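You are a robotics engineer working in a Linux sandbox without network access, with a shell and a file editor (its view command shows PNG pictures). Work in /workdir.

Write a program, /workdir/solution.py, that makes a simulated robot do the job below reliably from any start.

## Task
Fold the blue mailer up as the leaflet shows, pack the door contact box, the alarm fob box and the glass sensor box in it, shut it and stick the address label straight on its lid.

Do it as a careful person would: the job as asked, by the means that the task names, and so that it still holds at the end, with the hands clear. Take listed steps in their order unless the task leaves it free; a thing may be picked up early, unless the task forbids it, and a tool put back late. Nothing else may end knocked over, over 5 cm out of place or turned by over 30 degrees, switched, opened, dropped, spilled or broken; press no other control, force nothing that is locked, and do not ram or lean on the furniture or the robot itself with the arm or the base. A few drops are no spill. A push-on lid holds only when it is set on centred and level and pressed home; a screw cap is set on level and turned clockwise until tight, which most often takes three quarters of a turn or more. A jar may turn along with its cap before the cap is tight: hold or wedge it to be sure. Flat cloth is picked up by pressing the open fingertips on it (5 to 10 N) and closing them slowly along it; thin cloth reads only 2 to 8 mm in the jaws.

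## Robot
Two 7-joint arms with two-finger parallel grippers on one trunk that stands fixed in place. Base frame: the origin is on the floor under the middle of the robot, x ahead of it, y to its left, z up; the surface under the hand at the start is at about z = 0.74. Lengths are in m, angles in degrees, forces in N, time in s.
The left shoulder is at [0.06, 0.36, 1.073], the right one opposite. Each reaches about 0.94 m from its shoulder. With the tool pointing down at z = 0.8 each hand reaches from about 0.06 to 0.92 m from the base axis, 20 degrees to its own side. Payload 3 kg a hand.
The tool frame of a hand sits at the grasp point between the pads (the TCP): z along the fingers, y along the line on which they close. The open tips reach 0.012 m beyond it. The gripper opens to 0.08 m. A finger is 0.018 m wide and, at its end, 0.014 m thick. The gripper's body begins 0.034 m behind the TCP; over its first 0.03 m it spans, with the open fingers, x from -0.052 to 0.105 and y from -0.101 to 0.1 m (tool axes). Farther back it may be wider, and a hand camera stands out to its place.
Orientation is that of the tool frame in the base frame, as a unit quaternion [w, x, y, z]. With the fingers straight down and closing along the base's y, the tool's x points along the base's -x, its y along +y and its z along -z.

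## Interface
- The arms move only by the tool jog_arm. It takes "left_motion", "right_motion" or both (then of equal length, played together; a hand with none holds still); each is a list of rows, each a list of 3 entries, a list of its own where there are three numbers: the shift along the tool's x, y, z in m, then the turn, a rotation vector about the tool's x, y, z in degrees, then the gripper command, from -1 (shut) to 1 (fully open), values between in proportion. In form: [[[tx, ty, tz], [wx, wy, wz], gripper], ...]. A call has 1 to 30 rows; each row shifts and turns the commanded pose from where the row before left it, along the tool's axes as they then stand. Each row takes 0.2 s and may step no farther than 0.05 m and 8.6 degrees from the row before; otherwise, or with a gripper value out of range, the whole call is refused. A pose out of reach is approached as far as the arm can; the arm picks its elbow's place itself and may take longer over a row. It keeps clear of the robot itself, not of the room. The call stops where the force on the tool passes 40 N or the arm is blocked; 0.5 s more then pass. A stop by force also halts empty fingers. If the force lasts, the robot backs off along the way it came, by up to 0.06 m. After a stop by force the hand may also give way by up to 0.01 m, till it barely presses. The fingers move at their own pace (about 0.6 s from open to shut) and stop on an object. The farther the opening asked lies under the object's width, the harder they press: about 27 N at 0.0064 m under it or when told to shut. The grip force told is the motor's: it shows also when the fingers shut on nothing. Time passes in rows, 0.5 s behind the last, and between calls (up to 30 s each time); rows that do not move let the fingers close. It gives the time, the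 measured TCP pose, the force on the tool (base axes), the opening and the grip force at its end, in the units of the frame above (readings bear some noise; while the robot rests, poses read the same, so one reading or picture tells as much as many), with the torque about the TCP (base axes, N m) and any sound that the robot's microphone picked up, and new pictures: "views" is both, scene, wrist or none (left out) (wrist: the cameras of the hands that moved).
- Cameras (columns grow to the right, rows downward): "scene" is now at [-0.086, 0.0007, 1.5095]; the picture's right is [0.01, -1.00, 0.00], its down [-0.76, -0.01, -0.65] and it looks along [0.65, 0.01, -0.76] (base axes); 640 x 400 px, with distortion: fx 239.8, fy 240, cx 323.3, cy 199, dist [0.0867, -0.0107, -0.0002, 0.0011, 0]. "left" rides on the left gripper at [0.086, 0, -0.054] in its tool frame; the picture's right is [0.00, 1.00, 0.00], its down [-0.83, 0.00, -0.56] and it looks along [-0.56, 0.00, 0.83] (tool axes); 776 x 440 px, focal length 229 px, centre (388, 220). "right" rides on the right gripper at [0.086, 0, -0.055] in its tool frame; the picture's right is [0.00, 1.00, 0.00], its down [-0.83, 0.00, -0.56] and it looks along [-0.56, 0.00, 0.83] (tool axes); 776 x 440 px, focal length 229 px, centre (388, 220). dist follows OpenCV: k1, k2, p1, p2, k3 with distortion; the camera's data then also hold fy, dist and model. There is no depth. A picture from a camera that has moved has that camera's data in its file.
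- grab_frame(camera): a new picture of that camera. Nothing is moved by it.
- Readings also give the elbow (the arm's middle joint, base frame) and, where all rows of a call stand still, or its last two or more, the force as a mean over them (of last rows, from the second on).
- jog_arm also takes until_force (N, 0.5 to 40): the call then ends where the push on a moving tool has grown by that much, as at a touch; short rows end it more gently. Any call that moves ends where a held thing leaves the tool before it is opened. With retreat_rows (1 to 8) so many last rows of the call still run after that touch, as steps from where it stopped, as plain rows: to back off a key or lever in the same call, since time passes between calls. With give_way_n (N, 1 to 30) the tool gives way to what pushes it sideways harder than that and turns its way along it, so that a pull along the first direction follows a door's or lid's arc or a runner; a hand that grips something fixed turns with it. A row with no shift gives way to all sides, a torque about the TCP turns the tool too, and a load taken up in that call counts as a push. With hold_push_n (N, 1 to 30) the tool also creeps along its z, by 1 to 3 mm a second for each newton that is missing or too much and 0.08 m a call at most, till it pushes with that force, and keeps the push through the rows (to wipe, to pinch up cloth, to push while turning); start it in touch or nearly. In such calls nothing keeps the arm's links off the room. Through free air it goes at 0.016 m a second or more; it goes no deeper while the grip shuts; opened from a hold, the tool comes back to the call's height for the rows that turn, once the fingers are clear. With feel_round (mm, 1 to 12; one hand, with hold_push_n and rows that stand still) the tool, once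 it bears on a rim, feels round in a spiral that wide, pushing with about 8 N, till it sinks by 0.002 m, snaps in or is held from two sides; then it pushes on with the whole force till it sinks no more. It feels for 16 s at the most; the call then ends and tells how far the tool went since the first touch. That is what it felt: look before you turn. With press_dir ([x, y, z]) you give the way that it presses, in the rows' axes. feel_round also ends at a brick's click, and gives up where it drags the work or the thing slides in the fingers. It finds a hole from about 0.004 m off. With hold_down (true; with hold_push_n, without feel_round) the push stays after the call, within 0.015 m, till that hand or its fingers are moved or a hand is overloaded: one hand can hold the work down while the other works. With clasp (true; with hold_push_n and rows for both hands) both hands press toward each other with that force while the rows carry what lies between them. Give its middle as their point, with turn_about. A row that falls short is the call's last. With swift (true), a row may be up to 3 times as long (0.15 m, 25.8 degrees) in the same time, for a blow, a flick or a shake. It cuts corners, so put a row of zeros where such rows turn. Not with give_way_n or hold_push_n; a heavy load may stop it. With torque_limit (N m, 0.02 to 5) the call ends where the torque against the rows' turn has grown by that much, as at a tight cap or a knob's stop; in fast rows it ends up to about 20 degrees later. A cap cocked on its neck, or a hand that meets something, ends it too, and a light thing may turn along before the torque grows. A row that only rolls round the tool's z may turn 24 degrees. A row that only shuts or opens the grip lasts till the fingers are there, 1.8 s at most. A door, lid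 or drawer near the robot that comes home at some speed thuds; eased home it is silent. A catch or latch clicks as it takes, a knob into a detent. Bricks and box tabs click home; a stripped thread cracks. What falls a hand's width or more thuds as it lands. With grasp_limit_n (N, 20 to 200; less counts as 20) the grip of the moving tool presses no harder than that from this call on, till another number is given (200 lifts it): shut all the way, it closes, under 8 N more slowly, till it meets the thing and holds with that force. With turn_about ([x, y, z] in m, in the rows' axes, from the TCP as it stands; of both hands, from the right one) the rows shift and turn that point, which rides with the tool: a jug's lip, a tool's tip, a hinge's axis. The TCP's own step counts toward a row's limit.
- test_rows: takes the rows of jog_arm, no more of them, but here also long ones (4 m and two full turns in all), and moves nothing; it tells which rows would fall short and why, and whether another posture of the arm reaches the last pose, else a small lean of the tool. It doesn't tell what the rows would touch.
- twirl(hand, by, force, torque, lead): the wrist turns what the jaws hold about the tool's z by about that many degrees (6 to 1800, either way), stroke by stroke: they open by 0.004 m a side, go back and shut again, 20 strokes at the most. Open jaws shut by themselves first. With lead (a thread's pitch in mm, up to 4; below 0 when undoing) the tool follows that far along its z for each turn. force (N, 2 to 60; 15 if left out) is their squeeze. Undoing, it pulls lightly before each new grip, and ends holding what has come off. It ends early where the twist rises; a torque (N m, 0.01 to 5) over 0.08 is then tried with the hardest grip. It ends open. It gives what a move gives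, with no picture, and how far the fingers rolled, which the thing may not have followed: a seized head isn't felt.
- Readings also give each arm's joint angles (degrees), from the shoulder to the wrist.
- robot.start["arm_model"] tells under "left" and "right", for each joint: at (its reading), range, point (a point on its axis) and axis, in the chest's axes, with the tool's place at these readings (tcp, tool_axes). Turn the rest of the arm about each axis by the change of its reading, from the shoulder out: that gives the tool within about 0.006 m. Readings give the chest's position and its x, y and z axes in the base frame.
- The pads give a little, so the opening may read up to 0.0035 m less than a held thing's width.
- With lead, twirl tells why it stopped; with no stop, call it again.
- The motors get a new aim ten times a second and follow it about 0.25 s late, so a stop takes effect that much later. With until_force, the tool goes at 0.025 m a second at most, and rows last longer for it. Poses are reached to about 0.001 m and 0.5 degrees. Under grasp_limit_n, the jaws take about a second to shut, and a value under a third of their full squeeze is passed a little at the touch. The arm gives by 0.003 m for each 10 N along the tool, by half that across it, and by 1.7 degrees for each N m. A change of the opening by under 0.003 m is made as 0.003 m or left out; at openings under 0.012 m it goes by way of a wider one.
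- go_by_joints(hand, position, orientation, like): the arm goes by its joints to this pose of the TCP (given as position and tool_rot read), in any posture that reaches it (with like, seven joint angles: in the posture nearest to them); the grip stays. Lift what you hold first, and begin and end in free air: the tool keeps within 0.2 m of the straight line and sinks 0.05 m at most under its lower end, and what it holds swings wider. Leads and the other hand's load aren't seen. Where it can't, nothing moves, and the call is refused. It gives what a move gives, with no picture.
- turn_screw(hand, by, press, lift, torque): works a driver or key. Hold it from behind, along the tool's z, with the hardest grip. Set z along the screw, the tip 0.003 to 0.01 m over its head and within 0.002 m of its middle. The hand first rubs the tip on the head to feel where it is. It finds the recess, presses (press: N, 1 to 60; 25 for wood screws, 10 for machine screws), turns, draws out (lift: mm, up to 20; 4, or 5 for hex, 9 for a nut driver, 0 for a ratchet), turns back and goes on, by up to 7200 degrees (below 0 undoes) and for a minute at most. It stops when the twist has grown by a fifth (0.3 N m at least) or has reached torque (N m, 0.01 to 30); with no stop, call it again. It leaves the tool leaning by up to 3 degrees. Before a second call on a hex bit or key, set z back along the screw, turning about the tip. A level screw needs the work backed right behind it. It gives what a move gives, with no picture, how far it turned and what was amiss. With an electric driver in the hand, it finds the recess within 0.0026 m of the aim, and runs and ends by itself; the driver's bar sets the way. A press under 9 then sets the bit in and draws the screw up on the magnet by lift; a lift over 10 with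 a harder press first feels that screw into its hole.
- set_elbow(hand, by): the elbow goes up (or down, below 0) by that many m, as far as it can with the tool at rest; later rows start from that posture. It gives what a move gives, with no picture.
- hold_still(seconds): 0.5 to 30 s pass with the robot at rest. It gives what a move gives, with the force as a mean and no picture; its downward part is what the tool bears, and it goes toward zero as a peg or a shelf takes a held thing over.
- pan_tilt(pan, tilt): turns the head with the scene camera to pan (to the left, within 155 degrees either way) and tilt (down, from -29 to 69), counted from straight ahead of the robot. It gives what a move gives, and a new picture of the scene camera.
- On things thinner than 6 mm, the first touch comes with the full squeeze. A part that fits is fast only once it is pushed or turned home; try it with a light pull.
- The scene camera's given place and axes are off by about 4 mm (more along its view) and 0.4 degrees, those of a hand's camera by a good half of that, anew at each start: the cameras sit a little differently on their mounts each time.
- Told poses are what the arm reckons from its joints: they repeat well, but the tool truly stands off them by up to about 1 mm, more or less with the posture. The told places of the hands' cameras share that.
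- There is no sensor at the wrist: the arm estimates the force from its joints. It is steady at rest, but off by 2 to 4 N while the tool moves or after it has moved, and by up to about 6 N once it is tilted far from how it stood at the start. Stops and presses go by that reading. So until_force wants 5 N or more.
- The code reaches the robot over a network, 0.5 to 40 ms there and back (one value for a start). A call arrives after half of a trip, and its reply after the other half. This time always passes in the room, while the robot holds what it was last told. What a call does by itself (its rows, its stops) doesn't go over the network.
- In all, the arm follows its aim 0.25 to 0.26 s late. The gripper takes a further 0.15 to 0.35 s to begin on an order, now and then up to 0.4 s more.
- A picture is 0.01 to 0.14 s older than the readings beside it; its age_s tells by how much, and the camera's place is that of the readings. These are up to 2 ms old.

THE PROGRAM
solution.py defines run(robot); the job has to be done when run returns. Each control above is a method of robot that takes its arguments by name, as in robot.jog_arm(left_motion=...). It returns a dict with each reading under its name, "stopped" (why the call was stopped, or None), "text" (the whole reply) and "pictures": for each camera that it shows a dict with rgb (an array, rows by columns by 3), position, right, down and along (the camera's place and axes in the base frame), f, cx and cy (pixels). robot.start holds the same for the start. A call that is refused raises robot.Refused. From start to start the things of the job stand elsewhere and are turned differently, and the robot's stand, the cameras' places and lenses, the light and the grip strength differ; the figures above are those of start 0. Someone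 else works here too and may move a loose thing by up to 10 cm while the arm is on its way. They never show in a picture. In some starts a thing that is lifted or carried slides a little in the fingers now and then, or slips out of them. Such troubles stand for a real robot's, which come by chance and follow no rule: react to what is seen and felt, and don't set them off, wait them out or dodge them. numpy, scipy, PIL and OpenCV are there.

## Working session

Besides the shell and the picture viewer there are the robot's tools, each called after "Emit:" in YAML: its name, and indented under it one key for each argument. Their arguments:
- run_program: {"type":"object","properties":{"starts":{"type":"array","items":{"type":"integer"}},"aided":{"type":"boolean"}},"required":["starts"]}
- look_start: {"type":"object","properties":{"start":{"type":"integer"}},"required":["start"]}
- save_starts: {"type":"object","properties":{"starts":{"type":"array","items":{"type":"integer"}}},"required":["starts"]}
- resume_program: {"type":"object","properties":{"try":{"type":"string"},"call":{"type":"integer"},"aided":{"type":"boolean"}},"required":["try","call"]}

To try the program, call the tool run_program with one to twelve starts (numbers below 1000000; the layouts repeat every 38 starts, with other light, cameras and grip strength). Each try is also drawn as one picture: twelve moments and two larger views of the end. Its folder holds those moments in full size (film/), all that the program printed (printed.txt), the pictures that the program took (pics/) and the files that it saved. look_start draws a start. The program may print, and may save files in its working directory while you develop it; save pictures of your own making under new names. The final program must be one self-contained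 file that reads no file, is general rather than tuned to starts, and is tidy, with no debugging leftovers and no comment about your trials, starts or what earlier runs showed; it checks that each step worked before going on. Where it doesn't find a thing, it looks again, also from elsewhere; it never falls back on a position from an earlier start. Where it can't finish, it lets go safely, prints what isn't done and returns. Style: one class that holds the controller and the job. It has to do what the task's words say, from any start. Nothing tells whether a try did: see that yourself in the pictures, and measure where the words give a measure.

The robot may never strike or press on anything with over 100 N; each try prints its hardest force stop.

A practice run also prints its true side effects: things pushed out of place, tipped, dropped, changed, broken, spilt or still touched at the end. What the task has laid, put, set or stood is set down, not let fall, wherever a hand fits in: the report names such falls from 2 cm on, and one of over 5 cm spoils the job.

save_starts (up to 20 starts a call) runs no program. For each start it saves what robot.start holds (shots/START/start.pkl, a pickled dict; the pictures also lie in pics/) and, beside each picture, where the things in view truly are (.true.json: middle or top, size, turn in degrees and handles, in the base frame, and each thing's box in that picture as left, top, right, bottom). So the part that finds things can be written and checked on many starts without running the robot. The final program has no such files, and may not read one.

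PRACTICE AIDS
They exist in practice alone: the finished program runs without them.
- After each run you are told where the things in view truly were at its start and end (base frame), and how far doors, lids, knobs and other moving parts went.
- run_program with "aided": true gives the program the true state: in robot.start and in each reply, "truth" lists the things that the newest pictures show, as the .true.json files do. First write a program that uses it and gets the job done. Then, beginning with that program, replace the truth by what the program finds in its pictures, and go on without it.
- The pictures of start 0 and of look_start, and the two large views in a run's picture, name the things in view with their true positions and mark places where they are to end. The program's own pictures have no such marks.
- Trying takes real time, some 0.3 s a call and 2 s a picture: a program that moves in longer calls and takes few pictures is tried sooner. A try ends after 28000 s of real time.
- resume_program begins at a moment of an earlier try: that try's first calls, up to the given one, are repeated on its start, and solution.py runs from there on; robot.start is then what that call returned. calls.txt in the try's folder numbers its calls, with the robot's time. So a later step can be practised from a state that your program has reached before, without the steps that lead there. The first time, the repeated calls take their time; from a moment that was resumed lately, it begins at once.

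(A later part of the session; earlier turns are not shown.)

```bash
cd /workdir; sed -n 420,790p sol.py
```

```text
        for position, rot, gap in steps:
            p0, r0 = self.aim[hand]
            rows.append([(r0.T @ (position - p0) / 1000).tolist(),
                         Rotation.from_matrix(r0.T @ rot).as_rotvec(degrees=True).tolist(),
                         float(np.clip(gap / 40 - 1, -1, 1))])
            self.aim[hand], self.gap[hand] = (position, rot), gap
        return rows

    def move(self, near=None, far=None, step=40.0, **options):
        """Moves through waypoints (position, rotation, gap). True if until_force ended the move."""
        ways = {hand: way if isinstance(way, list) else [way]
                for hand, way in ((self.near, near), (self.far, far)) if way is not None}
        steps, heading = self.path(ways, step)
        for first in range(0, len(heading), 30):
            motions = {hand + "_motion": self.rows(hand, steps[hand][first:first + 30]) for hand in ways}
            reply = self.call("jog_arm", **motions, **options)
            stopped = reply["stopped"] or ""
            if stopped or "out of reach" in reply["text"]:
                self.aim.update({hand: self.pose(hand) for hand in ways})
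                if "as much as was asked" in stopped:
                    return True
                if "left the tool" not in stopped:
                    raise Trouble(stopped or "a pose is out of reach")
                index = heading[first + int(re.search(r"row (\d+)", stopped)[1]) - 1]
                rest = [ways[hand][min(index, len(ways[hand]) - 1):] if hand in ways else None
                        for hand in (self.near, self.far)]
                return self.move(*rest, step, **options)
        return False

    def go(self, hand, way, **options):
        return self.move(**{"near" if hand == self.near else "far": way}, **options)

    def push(self, hand, newton, direction, shifts, **options):
        """Keeps a push along a direction while the hand makes these shifts."""
        position, rot = self.aim[hand]
        steps = [(position + self.axes @ shift, rot, self.gap[hand]) for shift in np.cumsum(shifts, axis=0)]
        direction = rot.T @ self.axes @ vec(*direction)
        reply = self.call("jog_arm", **{hand + "_motion": self.rows(hand, steps)}, hold_push_n=newton,
                          press_dir=(direction / np.linalg.norm(direction)).tolist(), **options)
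        self.aim[hand] = self.pose(hand)
        if reply["stopped"]:
            raise Trouble(reply["stopped"])

    def leave(self, hand, *shift):
        """Backs off into free air, where the measured pose is the commanded one again."""
        self.go(hand, self.by(hand, *shift))
        self.aim[hand] = self.pose(hand)

    def withdraw(self, hand, length):
        position, rot = self.aim[hand]
        self.go(hand, (position - length * rot[:, 2], rot, None))

    def grip(self, hand, gap, **options):
        self.go(hand, [self.by(hand, 0, 0, 0, gap=gap)] * 3, **options)

    def wait(self, seconds):
        self.call("hold_still", seconds=seconds)

    def park(self, *hands):
        """Lifts hands to where each looks at the mailer from its own side, and puts their arms in order."""
        ways = {}
        for hand in hands:
            sign = 1 if hand == "right" else -1
            rot = rz(SQUARE) @ ry(25 * sign) @ rz(90 * sign) @ ACROSS
            position = placed((max(self.mailer[0], 430), self.mailer[1], SQUARE), (155 * sign, 0, 310))
            if np.linalg.norm(position - self.aim[hand][0]) > 30:
                ways[hand] = [self.by(hand, 0, 0, max(0, TABLE + 200 - self.aim[hand][0][2])), (position, rot, 0 if hand == self.holding else 80)]
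        if ways:
            self.move(ways.get(self.near), ways.get(self.far))
        for hand in ways:
            if abs(self.now[hand + "_joint angles"][2] - POSTURE[2]) > 25:
                position, rot = self.aim[hand]
                self.call("go_by_joints", hand=hand, position=(position / 1000).tolist(), like=POSTURE,
                          orientation=np.roll(Rotation.from_matrix(rot).as_quat(), 1).tolist())
                self.aim[hand] = self.pose(hand)

    def pin(self, name, newton, points, rot, gap, part=TIP):
        """The far hand comes down through the points and keeps pressing on the mailer under the last one."""
        if self.pinning == (self.far, name):
            return
        self.unpin()
        way, before = [self.at(point, rot, gap, part) for point in points], self.mailer
        self.move(far=way)
        self.pinning, self.way_out = (self.far, name), way[-2::-1]
        self.move(far=self.by(self.far, 0, 0, -6), step=1.5)
        # A leaning hand gives most along its fingers, so it creeps half that way.
        self.push(self.far, newton, rot[:, 2] + (0, 0, -1), np.zeros((6, 3)), hold_down=True)
        if self.aim[self.near][0][2] > TABLE + 280 and not self.holding:
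            self.look()
        if np.any(np.abs(self.mailer - before) > (7, 7, 4)):
            raise Trouble("the mailer has moved")

    def unpin(self):
        if self.pinning:
            (hand, _), self.pinning = self.pinning, None
            self.leave(hand, 0, 0, 28)
            self.go(hand, self.way_out)
            self.park(hand)

    def back_off(self):
        """Lets go of the mailer and takes the hands out of the way; a box or the label stays in the hand."""
        for hand in HANDS:
            if self.pinning is None or hand != self.pinning[0]:
                self.aim[hand] = self.pose(hand)
                if self.aim[hand][0][2] < TABLE + 280:
                    if hand != self.holding:
                        self.grip(hand, min(self.width(hand) + 12, 80), grasp_limit_n=200)
                    self.withdraw(hand, 70)
                    self.aim[hand] = self.pose(hand)
                self.park(hand)
        self.unpin()

    # ------------------------------------------------------------------ looking

    def view(self, hand):
        picture = self.call("grab_frame", camera=hand)["pictures"][hand]
        rgb = picture["rgb"].astype(np.float32)
        view = corrected({"hand": hand, "hidden": np.zeros(rgb.shape[:2], np.float32),
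                          "position": vec(*picture["position"]) * 1000, "f": picture["f"],
                          "axes": vec(picture["right"], picture["down"], picture["along"]),
                          "centre": vec(picture["cx"], picture["cy"]) - 0.5}, self.mount_error[hand])
        parts = []
        for other in HANDS:
            position, rot = self.pose(other)
            parts += [position + part @ rot.T for part in hand_parts(self.width(other))[:3 if other == hand else 5]]
        parts = [project(view, part) for part in parts if (part.mean(0) - view["position"]) @ view["axes"][2] > 0]
        view["hidden"] = cover(view, [cv2.convexHull(part.astype(np.float32)) for part in parts])
        # The grey body of the hand along the picture's lower edge shows the colour cast, the table the brightness.
        balanced = rgb / (np.median(rgb[-25:, 200:-200], (0, 1)) + 1)
        grey = (balanced.min(2) > 0.75 * balanced.max(2)) & (rgb.max(2) > 70) & (view["hidden"] == 0)
        view["colour"] = rgb / np.median(rgb[grey] if grey.any() else rgb[:, 0], 0)
        return view

    def survey(self):
        """Finds the flat blank, the tray and the label feeder. The blank also shows how the cameras sit on the hands."""
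        blank, views = mailer_faces({}), []
        for x, y in ((500, 0), (440, 100), (560, -100)):
            self.frame = vec(x, y, SQUARE)
            self.move(self.at((170, 0, 310), ACROSS, 80), self.at((-170, 0, 310), ACROSS, 80))
            views = [self.view(hand) for hand in HANDS]
            pose = locate(views, "blue", blank, self.frame, 260, 70, 6)
            if pose is not None:
                break
        else:
            raise Trouble("the mailer is not in sight")
        self.mailer = pose
        self.park(*HANDS)
        both = views + [self.view(hand) for hand in HANDS]
        values, found = fit(both, "blue", lambda values: [placed(values, face) for face in blank],
                            [*pose] + [0] * 12, [10, 10, 5] + [2.5, 2.5, 3, 0.25, 0.25, 0.25] * 2,
                            lambda view, values: corrected(view, values[3:].reshape(2, 6)[HANDS.index(view["hand"])]))
        if found < 0.7:
            raise Trouble("the mailer has moved")
        self.mount_error = {hand: self.mount_error[hand] + error for hand, error in zip(HANDS, values[3:].reshape(2, 6))}
        self.frame = self.mailer = values[:3]
        reach = placed(self.mailer, np.concatenate(blank))[:, 0]
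        self.free_span = reach.min(), reach.max()
        self.tray = self.find("left", "the tray", "yellow", [rectangle(*TRAY)], vec(530, 400, SQUARE), 250, 90, 5, views[:1])
        label = self.find("right", "the label", "white", [rectangle(*LABEL, LABEL_HEIGHT)], vec(530, -360, SQUARE),
                          220, 60, 3, views[1:])
        self.feeder = vec(*placed(label, (0, FEEDER_Y, 0))[:2], label[2])
        self.park(*HANDS)

    def find(self, hand, name, tint, faces, guess, reach, turns, cell, views=()):
        """The pose of a thing near a guess. If the views do not show it, the hand looks from several places."""
        pose = locate(views, tint, faces, guess, reach, turns, cell) if views else None
        for shift in ((0, 0), (-90, 60), (-90, -60), (60, 0)):
            if pose is None:
                self.go(hand, (placed((*guess[:2], 0), (*shift, 310)), rz(SQUARE) @ ACROSS, 80))
                pose = locate([self.view(hand)], tint, faces, guess, reach, turns, cell)
        if pose is None:
            raise Trouble(name + " is not in sight")
        return pose

    def look(self, expected=None):
        """Finds the mailer and the angles of its creases, of which some are expected to have changed."""
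        expected = {self.named(name): angle for name, angle in (expected or {}).items()}

        def shape(pose, angles):
            return [placed(pose, face) for face in mailer_faces({**angles, **self.locked})]

        def refined(pose, angles):
            values, found = fit(views, "blue", lambda values: shape(values[:3], dict(zip(angles, values[3:]))),
                                [*pose, *angles.values()], [15, 15, 8] + [4] * len(angles))
            return values[:3], dict(zip(angles, values[3:])), found

        def explained(angles):
            pose = search(views, "blue", mailer_faces({**angles, **self.locked}), self.mailer, reach, 25, 5)
            pose, angles, found = refined(pose, angles)
            scanned = dict(angles)
            for name in expected:
                scores = {angle: overlap(views, shape(pose, {**scanned, name: angle})) - 4 * abs(angle - scanned[name])
                          for angle in scanned[name] + np.arange(-120, 121, 8) if -70 < angle < 130}
                scanned[name] = max(scores, key=scores.get)
            if scanned != angles:
                pose, angles, found = refined(pose, scanned)
            return overlap(views, shape(pose, angles)), pose, angles, found

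        for reach in (130, 260):
            self.park(*self.free_hands)
            views = [self.view(hand) for hand in self.free_hands]
            score, pose, angles, found = explained({**self.angles, **expected})
            if expected:
                unchanged = explained({**dict.fromkeys(expected, 0.0), **self.angles})
                if unchanged[0] > score + 150:
                    score, pose, angles, found = unchanged
            if found > 0.5:
                self.frame = self.mailer = pose
                self.angles, self.views = angles, views
                return found
            self.unpin()
        raise Trouble("the mailer is not in sight")

    def named(self, name):
        """In the steps, + marks the creases on the near hand's side."""
        return name if self.side > 0 else name.translate(str.maketrans("+-", "-+"))

    def angle(self, name):
        return {**self.angles, **self.locked}.get(self.named(name), 0.0)

    # ------------------------------------------------------------------ folding

    def achieve(self, goal, done, act, expected=None):
        """Acts and looks at the mailer until a goal is reached."""
        for _ in range(TRIES):
            if done():
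                return
            try:
                act()
            except Trouble as trouble:
                print(f"Could not {goal} at this try: {trouble}")
                self.back_off()
            self.look(expected)
        if not done():
            raise Trouble("could not " + goal)

    def crease(self, act, least, expected, room=None):
        """Folds until the first of the expected creases stays at an angle of at least that much."""
        name = next(iter(expected))

        def prepared():
            if room:
                self.make_room(*room)
            act()

        self.achieve("fold the crease " + self.named(name), lambda: self.angle(name) >= least, prepared, expected)

    def make_room(self, near, far):
        """Sees to it that the mailer faces the robot, with that much free table on either side of its middle."""
        right, left = (near, far)[::self.side]
        area = list(itertools.product(np.linspace(-left, right, 24), np.linspace(-70, 70, 8), [0]))
        x = np.clip(480, self.free_span[0] + 90, self.free_span[1] - (150 if self.angle("back") > 60 else 330))

        def clearance(pose):
            points = placed(pose, area)
            return min(distance_to(points, self.tray, TRAY), distance_to(points, self.feeder, FEEDER), 20)

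        goal = max((vec(x, y, SQUARE) for y in range(-250, 251, 5)), key=lambda pose: clearance(pose) - abs(pose[1]) / 100)

        def in_place():
            return (clearance(self.mailer) > clearance(goal) - 15 and -45 < self.mailer[0] - x < 20
                    and abs(self.mailer[2] - SQUARE) < 7)

        self.achieve("make room", in_place, lambda: self.carry(goal))

    def carry(self, goal):
        """Takes the mailer by its front wall to another place, with the hand that it goes toward."""
        self.unpin()
        side, start = self.side, self.mailer
        self.side = 1 if goal[1] < start[1] else -1
        try:
            wall = on_panel({"front": self.angle("front")}, "front", 40, -59 - 54, 1.5)
            self.move([self.at(wall + above, ALONG, 40, TCP) for above in ((60, -15, 170), (0, 0, 60), (0, 0, 0))])
            self.grip(self.near, 0)
            if not 1 < self.width(self.near) < 6:
                raise Trouble("the front wall is not between the fingers")
            way = []
            for share in np.linspace(0, 1, 9):
                self.frame = start + (goal - start) * np.minimum(vec(2, 2, 1) * share, 1)
                way.append(self.at(wall + (0, 0, 2), ALONG, 0, TCP))
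            self.move(way + [self.at(wall, ALONG, 0, TCP)], step=12)
            self.mailer = goal
            self.grip(self.near, 40)
            self.move([self.at(wall + above, ALONG, 40, TCP) for above in ((0, 0, 60), (60, -15, 170))])
            self.park(*HANDS)
        finally:
            self.side = side

    def fold(self):
        self.side = -1 if self.mailer[2] < SQUARE else 1
        self.crease(self.raise_front, 72, {"front": 86, "front ear+": -10, "front ear-": -10})
        self.side = -1
        self.crease(self.raise_back, 65, {"back": 82, "lid": -18, "wing+": -4, "wing-": -4, "back ear+": -12, "back ear-": -12},
                    (280, 246))
        for self.side, room, wall in ((-1, (280, 246), 72), (1, (365, 150), 88)):
            self.crease(lambda: self.fold_ear("back"), 78, {"back ear+": 88, "back": wall}, room)
            self.crease(lambda: self.fold_ear("front"), 78, {"front ear+": 88, "front": wall}, room)
            self.crease(lambda: self.upright("front"), 76, {"front": 84})
            self.crease(lambda: self.upright("back"), 76, {"back": 84})
            finished = {"outer+": 90, "top+": 80, "inner+": 100, "front ear+": 90, "back ear+": 90, "front": 88, "back": 88}
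            self.crease(self.roll_side, 82, finished, room)
            self.locked.update({self.named(name): angle for name, angle in finished.items()})
            self.angles = {name: angle for name, angle in self.angles.items() if name not in self.locked}

    def peel(self, edge, inward, rot, radius):
        """Lifts a flat panel by the friction of a finger's back on its edge."""
        hand, edge, inward = self.near, vec(*edge, 0), vec(*inward, 0)
        toe = (0, 14 * np.sign(rot[:, 1] @ inward), 12)
        self.move([self.at(edge - back * inward + (0, 0, z), rot, 0, toe) for back, z in ((20, 130), (5, 40), (5, 4))])
        self.move(self.by(hand, 0, 0, -9), step=0.5, until_force=5)
        if not self.move([self.by(hand, *(length * inward + (0, 0, 0.5))) for length in (1, 14)], step=1, until_force=6):
            raise Trouble("the finger has missed the edge of the card")
        arc = [1.5 * (inward * sin(a) + (0, 0, cos(a))) for a in np.arange(0, 52, np.degrees(1.5 / radius))]
        self.push(hand, 11, inward, [vec(0, 0, 0)] * 5 + arc[:25])
        self.push(hand, 9, inward, arc[25:])

    def raise_front(self):
        x = 55

        def behind(angle):
            reach = np.interp(angle, [50, 135], [56, 48])
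            lean = np.interp(angle, [15, 50, 130, 160], [20, 32, 32, 25])
            return self.at(on_panel({"front": angle}, "front", x, -59 - reach), rx(lean) @ ACROSS, 0, (-9, 0, 12))

        self.pin("base", 25, [(-130, 30, 170), (-45, 18, 100), (-45, 18, 14)], rx(-35) @ ACROSS, 0)
        if self.angle("front") < 14:
            self.peel((x, -129), (0, 1), ALONG, 70)
            self.leave(self.near, 0, -35, 0)
        else:
            self.move(self.at((x + 40, -160, 130), ACROSS, 0))
        self.move([self.at((x, -160, 50), rx(20) @ ACROSS), self.at((x, -145, 14), rx(20) @ ACROSS, 0, (-9, 0, 12))]
                  + [behind(a) for a in sweep(10, 140, 4)])
        self.move([behind(a) for a in sweep(140, 156, 4)], step=2)
        self.wait(3)
        self.move([behind(a) for a in sweep(156, 70, 6)] + [self.at((x + 40, -130, 110), ACROSS)])
        self.park(self.near)
        self.unpin()

    def wing_grip(self, angles, gap=0):
        """The near hand on its wing, the fingers slanting 20 degrees toward the back wall."""
        rot = folded(angles, "wing+")[0] @ rz(20) @ ry(90) @ ACROSS
        return self.at(on_panel(angles, "wing+", 132, 211, 1.5), rot, gap, TCP)

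    def take_wing(self):
        """Lifts the wing of the flat lid and pinches it."""
        self.pin("lid", 25, [(-120, 199, 120), (-62, 199, 11)], ry(-15) @ ALONG_FAR, 0)
        if self.angle("wing+") < 17:
            self.peel((144.5, 199), (-1, 0), ACROSS, 62)
            self.leave(self.near, 35, 0, 0)
        else:
            self.move(self.at((175, 199, 130), ACROSS))
        rot, pad = ry(-60) @ rz(20) @ ry(90) @ ACROSS, (0, -40, 12)
        under = [self.at(on_panel({"wing+": a}, "wing+", 82 + r, 207), rot, 80, pad)
                 for a, r in zip(np.linspace(17, 60, 12), np.linspace(54, 39, 12))]
        self.move([self.at((165, 207, 40), rot, 80, pad), self.at((152, 207, 14), rot, 80, pad)] + under)
        self.move(self.wing_grip({"wing+": 60}, 12), step=5)
        self.grip(self.near, 0)
        if not 1 < self.width(self.near) < 6:
            raise Trouble("the wing is not between the fingers")

    def pin_side(self):
        """Pins the mailer on the far side: the end of the flat side wall, or the top of the finished one."""
        if self.named("outer-") in self.locked:
            self.pin("wall", 26, [(-140, -24, 130), (-90, -24, 80)], ry(-26) @ ALONG_FAR, 32, (9, 0, 12))
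        else:
            self.pin("side", 20, [(-225, 0, 200), (-225, 0, 11)], ry(12) @ ALONG_FAR, 50)

    def raise_back(self):
        """Swings the lid up by its wing, and with it the back wall."""
        def forth(angle):
            return self.wing_grip({"back": angle, "lid": np.interp(angle, [90, 150], [0, -48]),
```

```bash
cd /workdir; sed -n 790,1135p sol.py
```

```text
            return self.wing_grip({"back": angle, "lid": np.interp(angle, [90, 150], [0, -48]),
                                   "wing+": np.interp(angle, [0, 30, 90, 150], [60, 48, 5, -25])})

        def home(angle):
            return self.wing_grip({"back": angle, "lid": np.interp(angle, [88, 150], [-18, -48]),
                                   "wing+": np.interp(angle, [88, 110], [-8, -25])})

        self.take_wing()
        self.pin_side()
        self.move([forth(a) for a in sweep(0, 157, 2.5)])
        self.wait(3)
        self.move([home(a) for a in sweep(157, 88, 3)])
        self.grip(self.near, 40)
        self.withdraw(self.near, 70)

    def ear_finger(self, wall, angle):
        """The near hand with one finger against the outside of an ear."""
        if wall == "front":
            rot = ry(np.interp(angle, [75, 130], [22, 0])) @ ACROSS
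            y, gap, tip, half = -59 - np.interp(angle, [75, 130], [14, 30]), 0, TIP, (9, 14, 0)
            upright = np.interp(angle, [60, 100, 160], [92, 86, 76])
        else:
            swing = np.interp(angle, [12, 95], [1, 0])
            rot = ry(39 * swing) @ rx(np.interp(angle, [12, 95, 160], [0, 12, 16])) @ rz(90 * swing) @ ACROSS
            gap = np.interp(angle, [20, 85], [80, 18])
            y, tip, half = 59 + 38, (0, -gap / 2 - 7, 12), (9, 7, 0)
            upright = np.interp(angle, [100, 160], [82, 68])
        angles = {wall: self.locked.get(wall, upright), wall + " ear+": angle}
        outward = -folded(angles, wall + " ear+")[0][:, 2]
        reach = np.interp(angle, [0, 90], [46, 42])
        return self.at(on_panel(angles, wall + " ear+", 90 + reach, y, -np.abs(outward @ rot) @ half), rot, gap, tip)

    def fold_ear(self, wall):
        self.pin_side()
        first, last = max(self.angle(wall + " ear+") - 30, -30), (152 if self.locked else 160) - 3 * (wall == "front")
        position, rot, gap = self.ear_finger(wall, first)
        outside = [self.at((240, 30, 200), rot, gap)] if wall == "back" else []
        self.move(outside + [(position - depth * rot[:, 2], rot, gap) for depth in (70, 0)])
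        self.move([self.ear_finger(wall, a) for a in sweep(first, last, 6)])
        self.wait(2)
        self.move([self.ear_finger(wall, a) for a in sweep(last, 90, 8)])
        self.move([self.by(self.near, 12, -5, 0), self.by(self.near, 12, -20, 60)])

    def upright(self, wall):
        """Stands a wall up again by pressing on the top edge of its ear."""
        def finger(angle, above):
            angles = {wall: angle, wall + " ear+": self.angle(wall + " ear+")}
            edge = on_panel(angles, wall + " ear+", 124, -126 if wall == "front" else 126, 1.5)
            return self.at(edge + (0, 0, above), rx(0 if wall == "front" else 15) @ ACROSS, 0)

        self.pin_side()
        first = self.angle(wall)
        self.move([finger(first, above) for above in (100, 25, 5)])
        self.move([finger(a, -1) for a in sweep(first, 92, 2)], until_force=6)
        self.leave(self.near, 0, 0, 25)

    def roll_side(self):
        """Rolls the side wall up and over the ears."""
        def toe(x, z, lean, gap=0):
            return self.at((x, 0, z), ry(lean) @ ACROSS, gap, (0, gap / 2 + 14, 12))

        def straddle(outer, reach, lean, gap):
            return self.at(on_panel({"outer+": outer}, "outer+", 93.2 + reach, 0), ry(lean) @ ACROSS, gap, (0, -gap / 2, 12))

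        self.pin_side()
        if self.angle("outer+") > 25:
            self.move([toe(200, 170, 35, 45), toe(175, 84, 35, 45)])
        else:
            if self.angle("outer+") + self.angle("top+") + self.angle("inner+") > 14:
                self.move([toe(262, 130, 26), toe(255, 9, 26), toe(226, 11, 26), toe(205, 45, 26)])
            else:
                self.peel((241, 0), (-1, 0), ACROSS, 75)
                x, _, z = self.where(self.near, (0, 14, 12))
                self.move(toe(x, z - 1, 26), step=3)
            self.move([toe(182, 56, 26), toe(165, 50, 24), toe(171, 22, 17)], step=4)
            self.move([toe(93.2 + 80 * cos(a), 1.5 + 80 * sin(a), 17) for a in sweep(15, 72, 3)])
        self.move([toe(110, 84, 35, 45), straddle(60, 57, 48, 58), straddle(75, 54, 42, 62), straddle(90, 50, 30, 62),
                   straddle(90, 46, 22, 56), straddle(90, 42, 15, 48), straddle(90, 34, 5, 32), straddle(90, 31, 0, 18)], step=4)
        self.latch()
        self.grip(self.near, 30)
        self.move(self.at((89.8, 0, 100), ACROSS))

    def latch(self):
        """Straddling the rolled wall, creases its top with the palm, then squeezes it and presses the tabs home."""
        def press(x, first, gap):
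            self.move(self.at((x, 0, 27), ACROSS, first), step=0.6)
            for z in range(25, 12, -1):
                self.move([self.at((x, 0, z), ACROSS, gap)] * 2, step=0.6)
                if self.clicks >= clicks + 2 or np.linalg.norm(self.force(self.near)) > 33.5:
                    break
            self.wait(2)
            self.move([self.at((x, 0, 31), ACROSS, gap)] * 2)

        clicks = self.clicks
        self.move([self.at((89.8, 0, 33), ACROSS, 8)] * 5)
        for _ in range(3):
            self.move([self.at((83.5, 0, 33), ACROSS, 24)] * 4)
            press(83.5, 24, 33)
            self.move([self.at((89.8, 0, 31), ACROSS, 8.5)] * 6, step=2)
            press(89.8, 8.5, 8.5)
            if self.clicks > clicks:
                return
        raise Trouble("the tabs do not click into their slots")

    # ------------------------------------------------------------------ packing

    def approach(self, hand, name, tint, faces, guess, reach, turns, point):
        """Finds a thing and brings a hand to a point of its frame; a close look from there must confirm the place."""
        pose = self.find(hand, name, tint, faces, guess, reach, turns, 2.5)
        for _ in range(TRIES):
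            self.frame = before = pose
            self.go(hand, self.at(point, ACROSS, 80))
            self.frame = pose = self.find(hand, name, tint, faces, before, 110, 40, 2.5, [self.view(hand)])
            if np.linalg.norm((pose - before)[:2]) < 15 and self.aim[hand][0][2] < TABLE + 280:
                return
        raise Trouble(name + " does not stay in sight")

    def pack(self):
        self.side = -1
        self.make_room(260, 260)
        for name in GOODS:
            self.achieve("pack the " + name, lambda: self.is_packed(name), lambda: self.load(name))

    def is_packed(self, name):
        width, length, height, tint, _ = GOODS[name]
        grid = placed(self.mailer, np.stack(np.meshgrid(np.arange(-78, 79, 2), np.arange(-50, 51, 2), 3 + height), -1)[:, :, 0])
        return max(4 * sample(tinted(view, tint), project(view, grid)).sum() for view in self.views) > 0.45 * width * length

    def load(self, name):
        if not self.holding:
            self.pick(name)
        self.put(name)

    def check_grip(self, name):
        if abs(self.width(self.near) - GOODS[name][0] + 1.5) > 4:
            self.holding = None
            raise Trouble(f"the {name} is not in the hand")

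    def pick(self, name):
        """Takes a box by the upper half of its long sides."""
        width, length, height, tint, _ = GOODS[name]
        faces = cuboid(width, length, TRAY_FLOOR, TRAY_FLOOR + height)
        self.approach(self.near, "the " + name, tint, faces, vec(*self.tray[:2], SQUARE - 20), 200, 90, (0, 40, 120))
        self.move([self.at((0, -6, z), ACROSS, width + 20) for z in (60, 32)])
        if self.move(self.at((0, -6, 13), ACROSS), step=4, until_force=8):
            raise Trouble(f"a finger has met something beside the {name}")
        self.grip(self.near, 0, grasp_limit_n=20)
        self.holding, self.taken_at = self.near, self.aim[self.near]
        self.check_grip(name)
        self.move(self.at((0, -6, 110), ACROSS))
        self.check_grip(name)

    def put(self, name):
        """Lowers the held box into the mailer. Beside a wall the hand leans inward, to reach down to the floor."""
        width, *_, x = GOODS[name]
        lean = -15 * np.sign(x) if abs(x) > 20 else 0
        rot, low = ry(lean) @ ACROSS, 19 if lean else 29.5
        self.frame = self.mailer
        self.move([self.at((260, -25, 115), ACROSS), self.at((0, -15, 115), ACROSS)])
        self.check_grip(name)
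        self.look()
        self.move(self.at((0.7 * x, -2, 92), rot))
        self.move([self.at((x, -2, z), rot) for z in (50, low)], step=4, until_force=7)
        if self.where(self.near)[2] > low + 12:
            raise Trouble(f"the {name} has met something on its way down")
        self.holding = None
        self.grip(self.near, width + 5)
        self.move([self.at((0.7 * x, -2, 85), rot), self.at((0, -15, 150), ACROSS)], grasp_limit_n=200)

    # ------------------------------------------------------------------ shutting

    def shut(self):
        for self.side in (1, -1):
            self.crease(self.fold_wing, 78, {"wing+": 89, "lid": -22}, (260, 260))
        self.crease(self.bend_flap, 42, {"flap": 55, "lid": -30})
        self.crease(self.tuck, 55, {"lid": 90, "flap": 90})
        self.crease(self.press_lid, 87, {"lid": 90, "flap": 90})

    def on(self, angles, panel, point, rot, gap, part=TIP):
        """Like at, with the point and the orientation given for the flat blank and carried along with a panel."""
        return self.at(on_panel(angles, panel, *point), folded(angles, panel)[0] @ rot, gap, part)

    def around(self, panel, angle):
        """The near hand with one finger on the outside of a wing or the flap, the other one behind the lid."""
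        if panel == "flap":
            hinge, out, rot = vec(40, 244.6, 1.5), vec(0, 1, 0), rx(-90) @ ALONG
            reach = np.interp(angle, [90, 150], [50, 42])
        else:
            hinge, out, rot = vec(82, 202, 1.5), vec(1, 0, 0), rz(18) @ ry(90) @ ACROSS
            reach = np.interp(angle, [90, 155], [46, 35])
        up = vec(0, 0, 1)
        normal = out * sin(angle) - up * cos(angle)
        tip = hinge + reach * (out * cos(angle) + up * sin(angle)) + normal * (1.5 + np.abs(normal @ rot) @ (9, 7, 0))
        gap = 62 if angle < 100 else tip[2] - 7 + np.interp(angle, [100, 135], [20, 0])
        return self.on({"back": 88, "lid": self.angle("lid")}, "lid", tip, rot, gap, (0, gap / 2 + 7, 12))

    def squeeze(self, panel, last):
        """Folds a wing or the flap toward the lid."""
        first = self.angle(panel) - 22
        position, rot, gap = self.around(panel, first)
        self.move([(position - depth * rot[:, 2], rot, gap) for depth in (75, 0)])
        self.move([self.around(panel, a) for a in sweep(first, last, 6)])

    def fold_wing(self):
        # One finger pins the front wall, while the end of the hand's body keeps the lid from tipping forward.
        self.pin("front", 22, [(-34, -110, 150), (-34, -95, 88), (-34, -59, 78)], ALONG_FAR, 52, (0, -33, 12))
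        self.squeeze("wing+", 156)
        self.wait(2)
        self.move([self.around("wing+", a) for a in sweep(156, 75, 8)])
        self.move(self.by(self.near, 60, 0, 20))
        self.unpin()

    def pin_corner(self):
        self.pin("corner", 26, [(-160, -40, 150), (-90, -40, 80)], ry(-40) @ ALONG_FAR, 6, (9, 0, 12))

    def bend_flap(self):
        """Breaks the flap's crease; while the lid leans back, its own crease takes the moment."""
        def grip(lid, flap, gap=0, y=288):
            return self.on({"back": 88, "lid": lid, "flap": flap}, "flap", (40, y, 1.5), rx(-90) @ ALONG, gap, TCP)

        self.pin_corner()
        lid, flap = self.angle("lid"), self.angle("flap")
        self.move([self.at((120, 130, 330), ALONG, 60)] + [grip(lid, flap, 60, y) for y in (350, 288)])
        self.grip(self.near, 0)
        if not 1 < self.width(self.near) < 6:
            raise Trouble("the flap is not between the fingers")
        self.move([grip(np.interp(a, [flap, 90], [lid, -68]), a) for a in sweep(flap, 110, 5)])
        self.wait(2)
        self.move([grip(np.interp(a, [53, 110], [-20, -68]), a) for a in sweep(110, 53, 4)])
        self.grip(self.near, 50)
        self.move([grip(-20, 53, 50, 350), self.at((120, 40, 310), ALONG)])

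    def ridge(self, slope, flap, gap=None):
        """The near hand astride the flap's crease, with the lid at this slope and the flap squeezed to this angle."""
        angles = {"back": 90, "lid": 90 - slope, "flap": flap}
        rot = rx(np.interp(slope, [0, 33, 120], [6, 15, -22])) @ ALONG
        touch = on_panel(angles, "lid", 25, 244.6 - 36)
        if gap is None:
            normal = folded(angles, "flap")[0][:, 2]
            gap = (touch - on_panel(angles, "flap", 25, 244.6)) @ normal / abs(rot[:, 1] @ normal)
        return self.at(touch, rot, gap, (0, np.sign(rot[1, 1]) * gap / 2, 12))

    def tuck(self):
        """Brings the lid down with the flap squeezed under it, and lets the flap spring out behind the front wall."""
        def squeezed(slope):
            return self.ridge(slope, np.interp(slope, [33, 120], [122, 150]))

        self.pin_corner()
        self.squeeze("flap", 160)
        self.move([squeezed(slope) for slope in sweep(92 - self.angle("lid"), 62, 5)])
        self.unpin()
        self.move([squeezed(slope) for slope in sweep(62, 22, 3)])
        self.move([self.ridge(22, 0, gap) for gap in (45, 55, 65, 78)])
        self.move([self.ridge(slope, 0, 78) for slope in sweep(22, 4, 2)])
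        self.move(self.ridge(-2, 0, 78), step=1, until_force=15)
        self.leave(self.near, 0, 0, 70)

    def press(self, x, y, rot, gap):
        """Presses on the lid where it should be when it is shut."""
        self.move([self.at((x, y, z), rot, gap) for z in (LID_HEIGHT + 20 + 100 * cos(self.angle("lid")), LID_HEIGHT + 6)], step=20)
        self.move([self.at((x, y, LID_HEIGHT - 3.5), rot, gap)] * 3, step=2)
        self.move(self.at((x, y, LID_HEIGHT + 20), rot, gap))

    def press_lid(self):
        self.press(0, -35, ACROSS, 30)

    # ------------------------------------------------------------------ labelling

    def label(self):
        self.side = 1
        self.achieve("stick the label on", lambda: self.label_on_lid() is not None, self.stick_label)
        self.frame = self.label_on_lid()
        for gap in (0, 46):
            self.press(0, 0, ALONG, gap)
        self.look({"lid": 90})
        self.crease(self.press_lid, 87, {"lid": 90, "flap": 90})

    def label_on_lid(self):
        return locate(self.views, "white", [rectangle(*LABEL, LID_HEIGHT)], self.mailer, 50, 30, 2.5)

    def pad(self, y, z, gap):
        """The near hand, leaning toward the robot, with the inner edge of its front fingertip at this place."""
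        return self.at((0, y, z), rx(35) @ ALONG, gap, (0, -np.sign(ALONG[1, 1]) * gap / 2, 12))

    def take_label(self):
        """Lifts the end that overhangs the feeder, pinches it and peels the label off."""
        guess = vec(*placed(self.feeder, (0, -FEEDER_Y, 0))[:2], self.feeder[2])
        self.approach(self.near, "the label", "white", [rectangle(*LABEL, LABEL_HEIGHT)], guess, 130, 40, (0, -40, 190))
        self.move([self.at((0, -90, 170), ALONG, 48), self.pad(-66, 100, 48), self.pad(-55, 61, 48), self.pad(-36, 61, 48)])
        self.move([self.pad(-35, 70, 44), self.pad(-32, 82, 40), self.pad(-26, 92, 36)], step=3)
        self.move([self.pad(-26, 92, gap) for gap in (30, 24, 18, 12, 6, 0, 0, 0)])
        self.holding, self.taken_at = self.near, self.aim[self.near]
        self.move([self.pad(-22, 104, 0), self.pad(-10, 132, 0), self.pad(0, 170, 0)], step=4)

    def stick_label(self):
        def laying(slope):
            return self.pad(45 - 59.5 * cos(slope) - 20 * sin(35), LID_HEIGHT + 59.5 * sin(slope) + 20 * cos(35), 0)

        if not self.holding:
            self.take_label()
        self.look()
        self.pin("lid", 12, [(-150, 0, 160), (-68, 0, 80)], ry(-45) @ ALONG_FAR, 0, (9, 0, 12))
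        self.move([self.pad(0, 175, 0)])
        self.move([laying(slope) for slope in [57, *sweep(57, 0, 4)]], step=5)
        self.holding = None
        y, z = self.where(self.near)[1:]
        self.move([self.pad(y, z, gap) for gap in (6, 12, 18, 24, 24)])
        self.move([self.pad(y - 14, z + 8, 24), self.pad(y - 35, z + 12, 24)], step=2)
        self.move(self.pad(y - 40, z + 70, 24))
        self.park(self.near)
        self.unpin()

    # ------------------------------------------------------------------ the job

    def run(self):
        steps = [("find the things", self.survey), ("fold the mailer", self.fold), ("pack the boxes", self.pack),
                 ("shut the mailer", self.shut), ("label the lid", self.label)]
        for index, (_, step) in enumerate(steps):
            try:
                step()
            except Trouble as trouble:
                print(f"Stopped: {trouble}. Not done: " + ", ".join(goal for goal, _ in steps[index:]))
                self.give_up()
                return
        print("The mailer is folded, packed, shut and labelled.")

    def give_up(self):
        """Puts back what a hand still holds and takes both hands away."""
        try:
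            if self.holding:
                hand, (position, rot) = self.holding, self.taken_at
                self.go(hand, [self.by(hand, 0, 0, 100), (position + (0, 0, 150), rot, None), (position + (0, 0, 25), rot, None)])
                self.go(hand, (position, rot, None), step=4, until_force=7)
                self.holding = None
            self.back_off()
        except Trouble as trouble:
            print("The hands could not get clear:", trouble)


def run(robot):
    Packer(robot).run()
```

```bash
cd /workdir; cat aid.py ed.py arm.py lg.sh; ./lg.sh 070 58 | cut -c1-220 | tail -60
```

```text
import sys,pickle,os,traceback,time,inspect
from sol import *
import model
np.set_printoptions(suppress=True,precision=1,linewidth=200)
NAMES={'front wall':'front','back wall':'back','lid':'lid','tuck flap':'flap'}; SH={'front':'F','back':'B','lid':'L','flap':'T'}
for w,s,S in (('right','+','R'),('left','-','L')):
    for n,k,c in (('outer wall','outer','o'),('wall top','top','t'),('inner wall','inner','i'),('front ear','front ear','f'),('back ear','back ear','b'),('lid wing','wing','w')):
        NAMES[w+' '+n]=k+s; SH[k+s]=S+c
def short(o): return ' '.join(o.split()).replace('[ ','[').replace('. ',' ').replace('.]',']').replace(' ]',']')
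SKIP=('move','check_grip','go','leave','grip','withdraw','push','<lambda>','prepared','achieve','crease','look','press')
class Aid(Packer):
    trace=()   # functions whose moves are logged
    stop=None
    def __init__(s,robot):
        s.T={}; s.n=0; s.said=''; s.last={}; s.depth=0
        super().__init__(robot); s.keep(robot.start)
        s.id=str(int(abs(sum(robot.start['pictures']['scene']['position']))*1e5)) if 'scene' in robot.start.get('pictures',{}) else ''
    def keep(s,r):
        for t in r.get('truth') or []: s.T[t['name']]=t
    def who(s): return [(f.function,f.lineno) for f in inspect.stack(0) if f.filename.endswith('sol.py') and f.function not in SKIP+('call',)]
    def call(s,c,**k):
        q0={h:s.now[h+'_joint angles'] for h in HANDS}
        r=super().call(c,**k); s.n+=1; s.keep(r)
        if c!='grab_frame':
            with open('joints.pkl','ab') as f: pickle.dump((s.n,s.who()[:1],c,k,q0,{h:s.now[h+'_joint angles'] for h in HANDS},r['stopped'],{h:s.now[h+'_contact_force'] for h in HANDS}),f)
        for l in r.get('text','').split('\n'):
            if not l.startswith(('clock','left_','right_','chest','head','left joints','right joints','truth','picture')) and l.strip() and 'as much as was asked' not in l and l!='taken' and 'left the tool' not in l and 'stops so far' not in l and 'stopped in row' not in l: print('   >>',s.n,s.who()[:1],l[:110])
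        if c=='jog_arm' and s.trace:
            if s.chunk and s.who() and s.who()[0][0]=='raise_back': s.call('grab_frame',camera='scene')
            w=s.who()
            if w and w[0][0] in s.trace: s.note('  %s:%d'%w[0])
        return r
    chunk=0
    def move(s,near=None,far=None,step=40.,**o):
        w=s.who() if s.chunk else []
        if w and w[0][0] in s.trace and far is None and isinstance(near,list) and len(near)>1 and not o:
            k=1 if len(near)<10 else s.chunk
            for i in range(0,len(near),k): super().move(near[i:i+k],None,step)
            return False
        return super().move(near,far,step,**o)
    def true_angles(s): return {NAMES[n[12:]]:t['now'] for n,t in s.T.items() if n[12:] in NAMES}
    def tp(s,n='blue mailer'):
        t=s.T[n]; return vec(t['centre'][0]*1000,t['centre'][1]*1000,t['yaw'])
    def err(s,p,n='blue mailer',add=0,mod=360):
        if n not in s.T: return '?'
        t=s.tp(n)+(0,0,add); e=local(t,(*p[:2],0)); e[2]=(p[2]-t[2]+mod/2)%mod-mod/2; return str(e.round(1))
    def look(s,expected=None):
        t=time.process_time(); s.depth+=1
        try: f=super().look(expected)
        finally: s.depth-=1
        w=[n for n,_ in s.who()]
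        o=f"L {w[0] if w else ''} c{s.n} {f:.2f} "
        if s.T:
            a=s.true_angles(); est={**s.angles,**s.locked}; names={s.named(n) for n in expected or {}}
            o+=f"e{s.err(s.mailer)} "+' '.join('%s%.0f/%.0f'%(SH[k],est.get(k,0),a[k]) for k in CREASES if k in a and (k in names or abs(a[k]-est.get(k,0))>5))
        else: o+=' '.join('%s%.0f'%(SH[s.named(k)],s.angle(k)) for k in expected or {})
        if 'make_room' in w or not s.T: o+=f' at{s.mailer.round()}'
        if w[:1]!=['pin'] or f<.75 or s.trace: print(short(o))
        if w[:1] not in(['pin'],['make_room'],['put']): s.save()
        if s.stop and s.stop(s): raise SystemExit
        return f
    def survey(s):
        if s.tray is not None: return
        super().survey()
        if s.T: print(short(f"survey c{s.n} {s.mailer.round()} e{s.err(s.mailer)} tray{s.err(s.tray,'yellow pick tray',0,180)} lab{s.err(vec(*placed(s.feeder,(0,-38,0))[:2],s.feeder[2]),'address label')}"))
        s.save()
    def approach(s,hand,name,*a):
        super().approach(hand,name,*a); n=name[4:].replace('label','address label')
        if s.T: print(short(f"A {n[:5]} c{s.n} {s.frame.round()} e{s.err(s.frame,n,0 if 'label' in n else 90,180)}"))
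    def things(s):
        if s.T: print(short(' '.join(f"{n[:4]}{local(s.tp(),vec(*s.T[n]['centre'])*1000).round()}{(s.T[n]['yaw']-s.tp()[2]+45)%90-45:+.0f}/{s.T[n]['tilt']}" for n in [*GOODS,'address label'] if n in s.T)))
    def note(s,text=''):
        a=s.true_angles(); o=f"{text} c{s.n} ["+' '.join('%s%.0f'%(SH[k],a[k]) for k in a if abs(a[k]-s.last.get(k,0))>=1.5)+']'
        s.last.update({k:v for k,v in a.items() if abs(v-s.last.get(k,0))>=1.5})
        if s.T: o+=' M'+s.err(s.mailer)
        for h in (s.near,s.far):
            t=f" {h[0]}{np.round(s.where(h),1)} f{np.round(s.force(h)).astype(int)} w{s.now[h+'_width']*1000:.0f}"
            key=t.split(' f')[0]
            if h==s.near or key!=s.said: o+=t
            if h==s.far: s.said=key
        print(short(o))
    def clr(s,lim=4):
        p=s.tp(); M=rz(p[2])
        print('   ~',model.clear({h[0]:(local(p,s.pose(h)[0]),M.T@s.pose(h)[1],s.now[h+'_width']*1000) for h in HANDS},{SH[k]:v for k,v in s.true_angles().items()},lim),s.q())
    def q(s): return ' '.join(h[0]+str(np.round(s.now[h+'_joint angles']).astype(int).tolist()).replace(' ','') for h in HANDS)
    def back_off(s):
        if s.T: s.note('  at'); s.clr()
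        super().back_off()
    def key(s): return '_'.join('%.0f'%(v*1e4) for h in HANDS for v in s.now[h+'_position'])+'_%.0f'%(s.now['clock']*10)
    def save(s):
        pickle.dump({k:v for k,v in s.__dict__.items() if k not in ('robot','now','trace','stop','chunk')}|{'views':[{k:(v.astype(np.float16) if k=='colour' else v) for k,v in w.items() if k not in('blue','white','black','brown')} for w in s.views]},open(f'/workdir/state/{s.key()}.pkl','wb'))
    def restore(s):
        if s.now['clock']>1:
            k=vec(*s.key().split('_')); F=sorted(os.listdir('/workdir/state'),key=lambda f:-os.path.getmtime('/workdir/state/'+f))
            f=min(F,key=lambda f:np.abs((vec(*f[:-4].split('_'))-k)*vec(1,1,1,1,1,1,3)).sum())
            s.__dict__.update(pickle.load(open('/workdir/state/'+f,'rb'))); print('resumed',s.n,k[-1],f[-9:-4])
            for w in s.views: w['colour']=w['colour'].astype(np.float32)
def main(f,quiet=False):
    def run(robot):
        b=Aid(robot); b.restore(); out=sys.stdout
        if quiet: sys.stdout=open('log.txt','w',buffering=1)
        try: f(b)
        except SystemExit: pass
        except Trouble as e:
            print('TROUBLE',e,[l.lineno for l in traceback.extract_tb(e.__traceback__)])
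            if b.T: b.note('at'); b.clr()
        b.things(); print('end',b.n,round(b.now['clock'])); sys.stdout=out
    return run
def edit(*pairs,add='',f='sol.py'):
    s=open(f).read()
    for a,b in zip(pairs[::2],pairs[1::2]):
        assert s.count(a)==1,(s.count(a),a)
        s=s.replace(a,b)
    open(f,'w').write(s+add)
def swap(name,new,f='sol.py',indent='    '):
    import re
    s=open(f).read()
    m=re.search(r'^%sdef %s\(.*?(?=^%s(?:def |@|# ---|class )|^def |^class |\Z)'%(indent,name,indent),s,re.S|re.M); assert m,name
    tail=m.group(0)[len(m.group(0).rstrip('\n')):]
    open(f,'w').write(s[:m.start()]+(new.strip('\n')+tail if new.strip() else '')+s[m.end():])
import pickle
from lib import *
AM=pickle.load(open('/workdir/shots/29/start.pkl','rb'))['arm_model']
CH=V(0,0,1.073)
def fk(h,q):
    m=AM[h]; R=np.eye(3); t=np.zeros(3); P=[];A=[]
    for p,a,d in zip(np.array(m['point']),np.array(m['axis']),np.radians(q-np.array(m['at']))):
        P.append(R@p+t+CH); A.append(R@a); Q=Rot.from_rotvec(a*d).as_matrix(); t=t+R@(p-Q@p); R=R@Q
    return R@np.array(m['tcp'])+t+CH,R@np.array(m['tool_axes']).T,np.array(P),np.array(A)
HOME=V(10,-5,0,130,0,55,10)
def ik(h,p,R,q,n=30):
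    rg=np.array(AM[h]['range']); q=q.copy(); mid=rg.mean(1); half=(rg[:,1]-rg[:,0])/2
    for i in range(n):
        p0,R0,P,A=fk(h,q); e=np.r_[p-p0,Rot.from_matrix(R@R0.T).as_rotvec()*.3]
        J=np.vstack([np.cross(A,p0-P).T,A.T*.3]); Ji=J.T@np.linalg.inv(J@J.T+1e-5*np.eye(6))
        u=(q-mid)/half; g=-u**9*1.0-V(0,0,.05,0,.5,0,0)*np.radians(q)
        dq=Ji@e+(np.eye(7)-Ji@J)@g*.5
        q=np.clip(q+np.degrees(dq*min(1,.2/np.abs(dq).max())),rg[:,0],rg[:,1])
    return q,np.linalg.norm(e)*1000,np.minimum(q-rg[:,0],rg[:,1]-q)
def follow(h,poses,q=None,o=(.5,0),yaw=-90):
    """poses: (tcp mm, R) in the mailer frame"""
    q=HOME.copy() if q is None else q; M=rz(yaw); out=[]
    for p,R in poses:
        p=V(*o,.74)+M@p/1000; R=M@R; p0,R0,*_=fk(h,q); rv=Rot.from_matrix(R0.T@R).as_rotvec(); n=int(np.linalg.norm(rv)/.25)+1
        for k in range(1,n+1): q,e,m=ik(h,p0+(p-p0)*k/n,R0@Rot.from_rotvec(rv*k/n).as_matrix(),q,8 if k<n else 15)
        out.append((q,e,m))
    return out
def show(o): q,e,m=o; return f"q{np.round(q).astype(int)} err{e:.0f} margin{m.min():.0f}@{m.argmin()+1}"
#!/bin/bash
# lg.sh run start [lines]
sed -E 's/^L (fold|shut|pack|label|None)? ?//; s/Could not (fold the crease )?/!/; s/ at this try//; s/\(the readings.*//; s/the force on the tool passed its limit/F/; s/[rl]\.tip[+-]\/(tab|Ri|Li) -?[0-9]+,? ?//g; s/^   >> /> /' runs/$1_start$2/log.txt | grep -v '^door\|^end' | tail -${3:-99} | cut -c1-210
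survey c6 [536 31 -110] e[-1.6 0.2 0.3] tray[-0.6 -6 0] lab[-2 4.3 0.4]
pin c11 1.00 e[-2.1 0 0.2]
c28 0.88 e[-1.4 0.2 -0] F88/84 Rf-15/-12 Lf-14/-12
make_room c36 0.99 e[-0.8 0.5 0.3] F86/78 at[441 -47 -90]
!back: stopped in row 15 (right hand): F at 64 N 
at c37 [Lf-12 Rf-12 F78] M[-0.8 0.5 0.3] l[199.8 45.1 298.1] f[0 1 1] w80 r[-78.5 199.4 39.5] f[1 0 2] w0
   ~  l[27,-14,-8,140,28,50,-88] r[30,38,-10,110,37,33,-99]
c43 0.95 e[-1.1 0.3 0.4] B-0/-0 L0/0 Rb-0/0 Rw2/1 Lb1/1 Lw0/1
```

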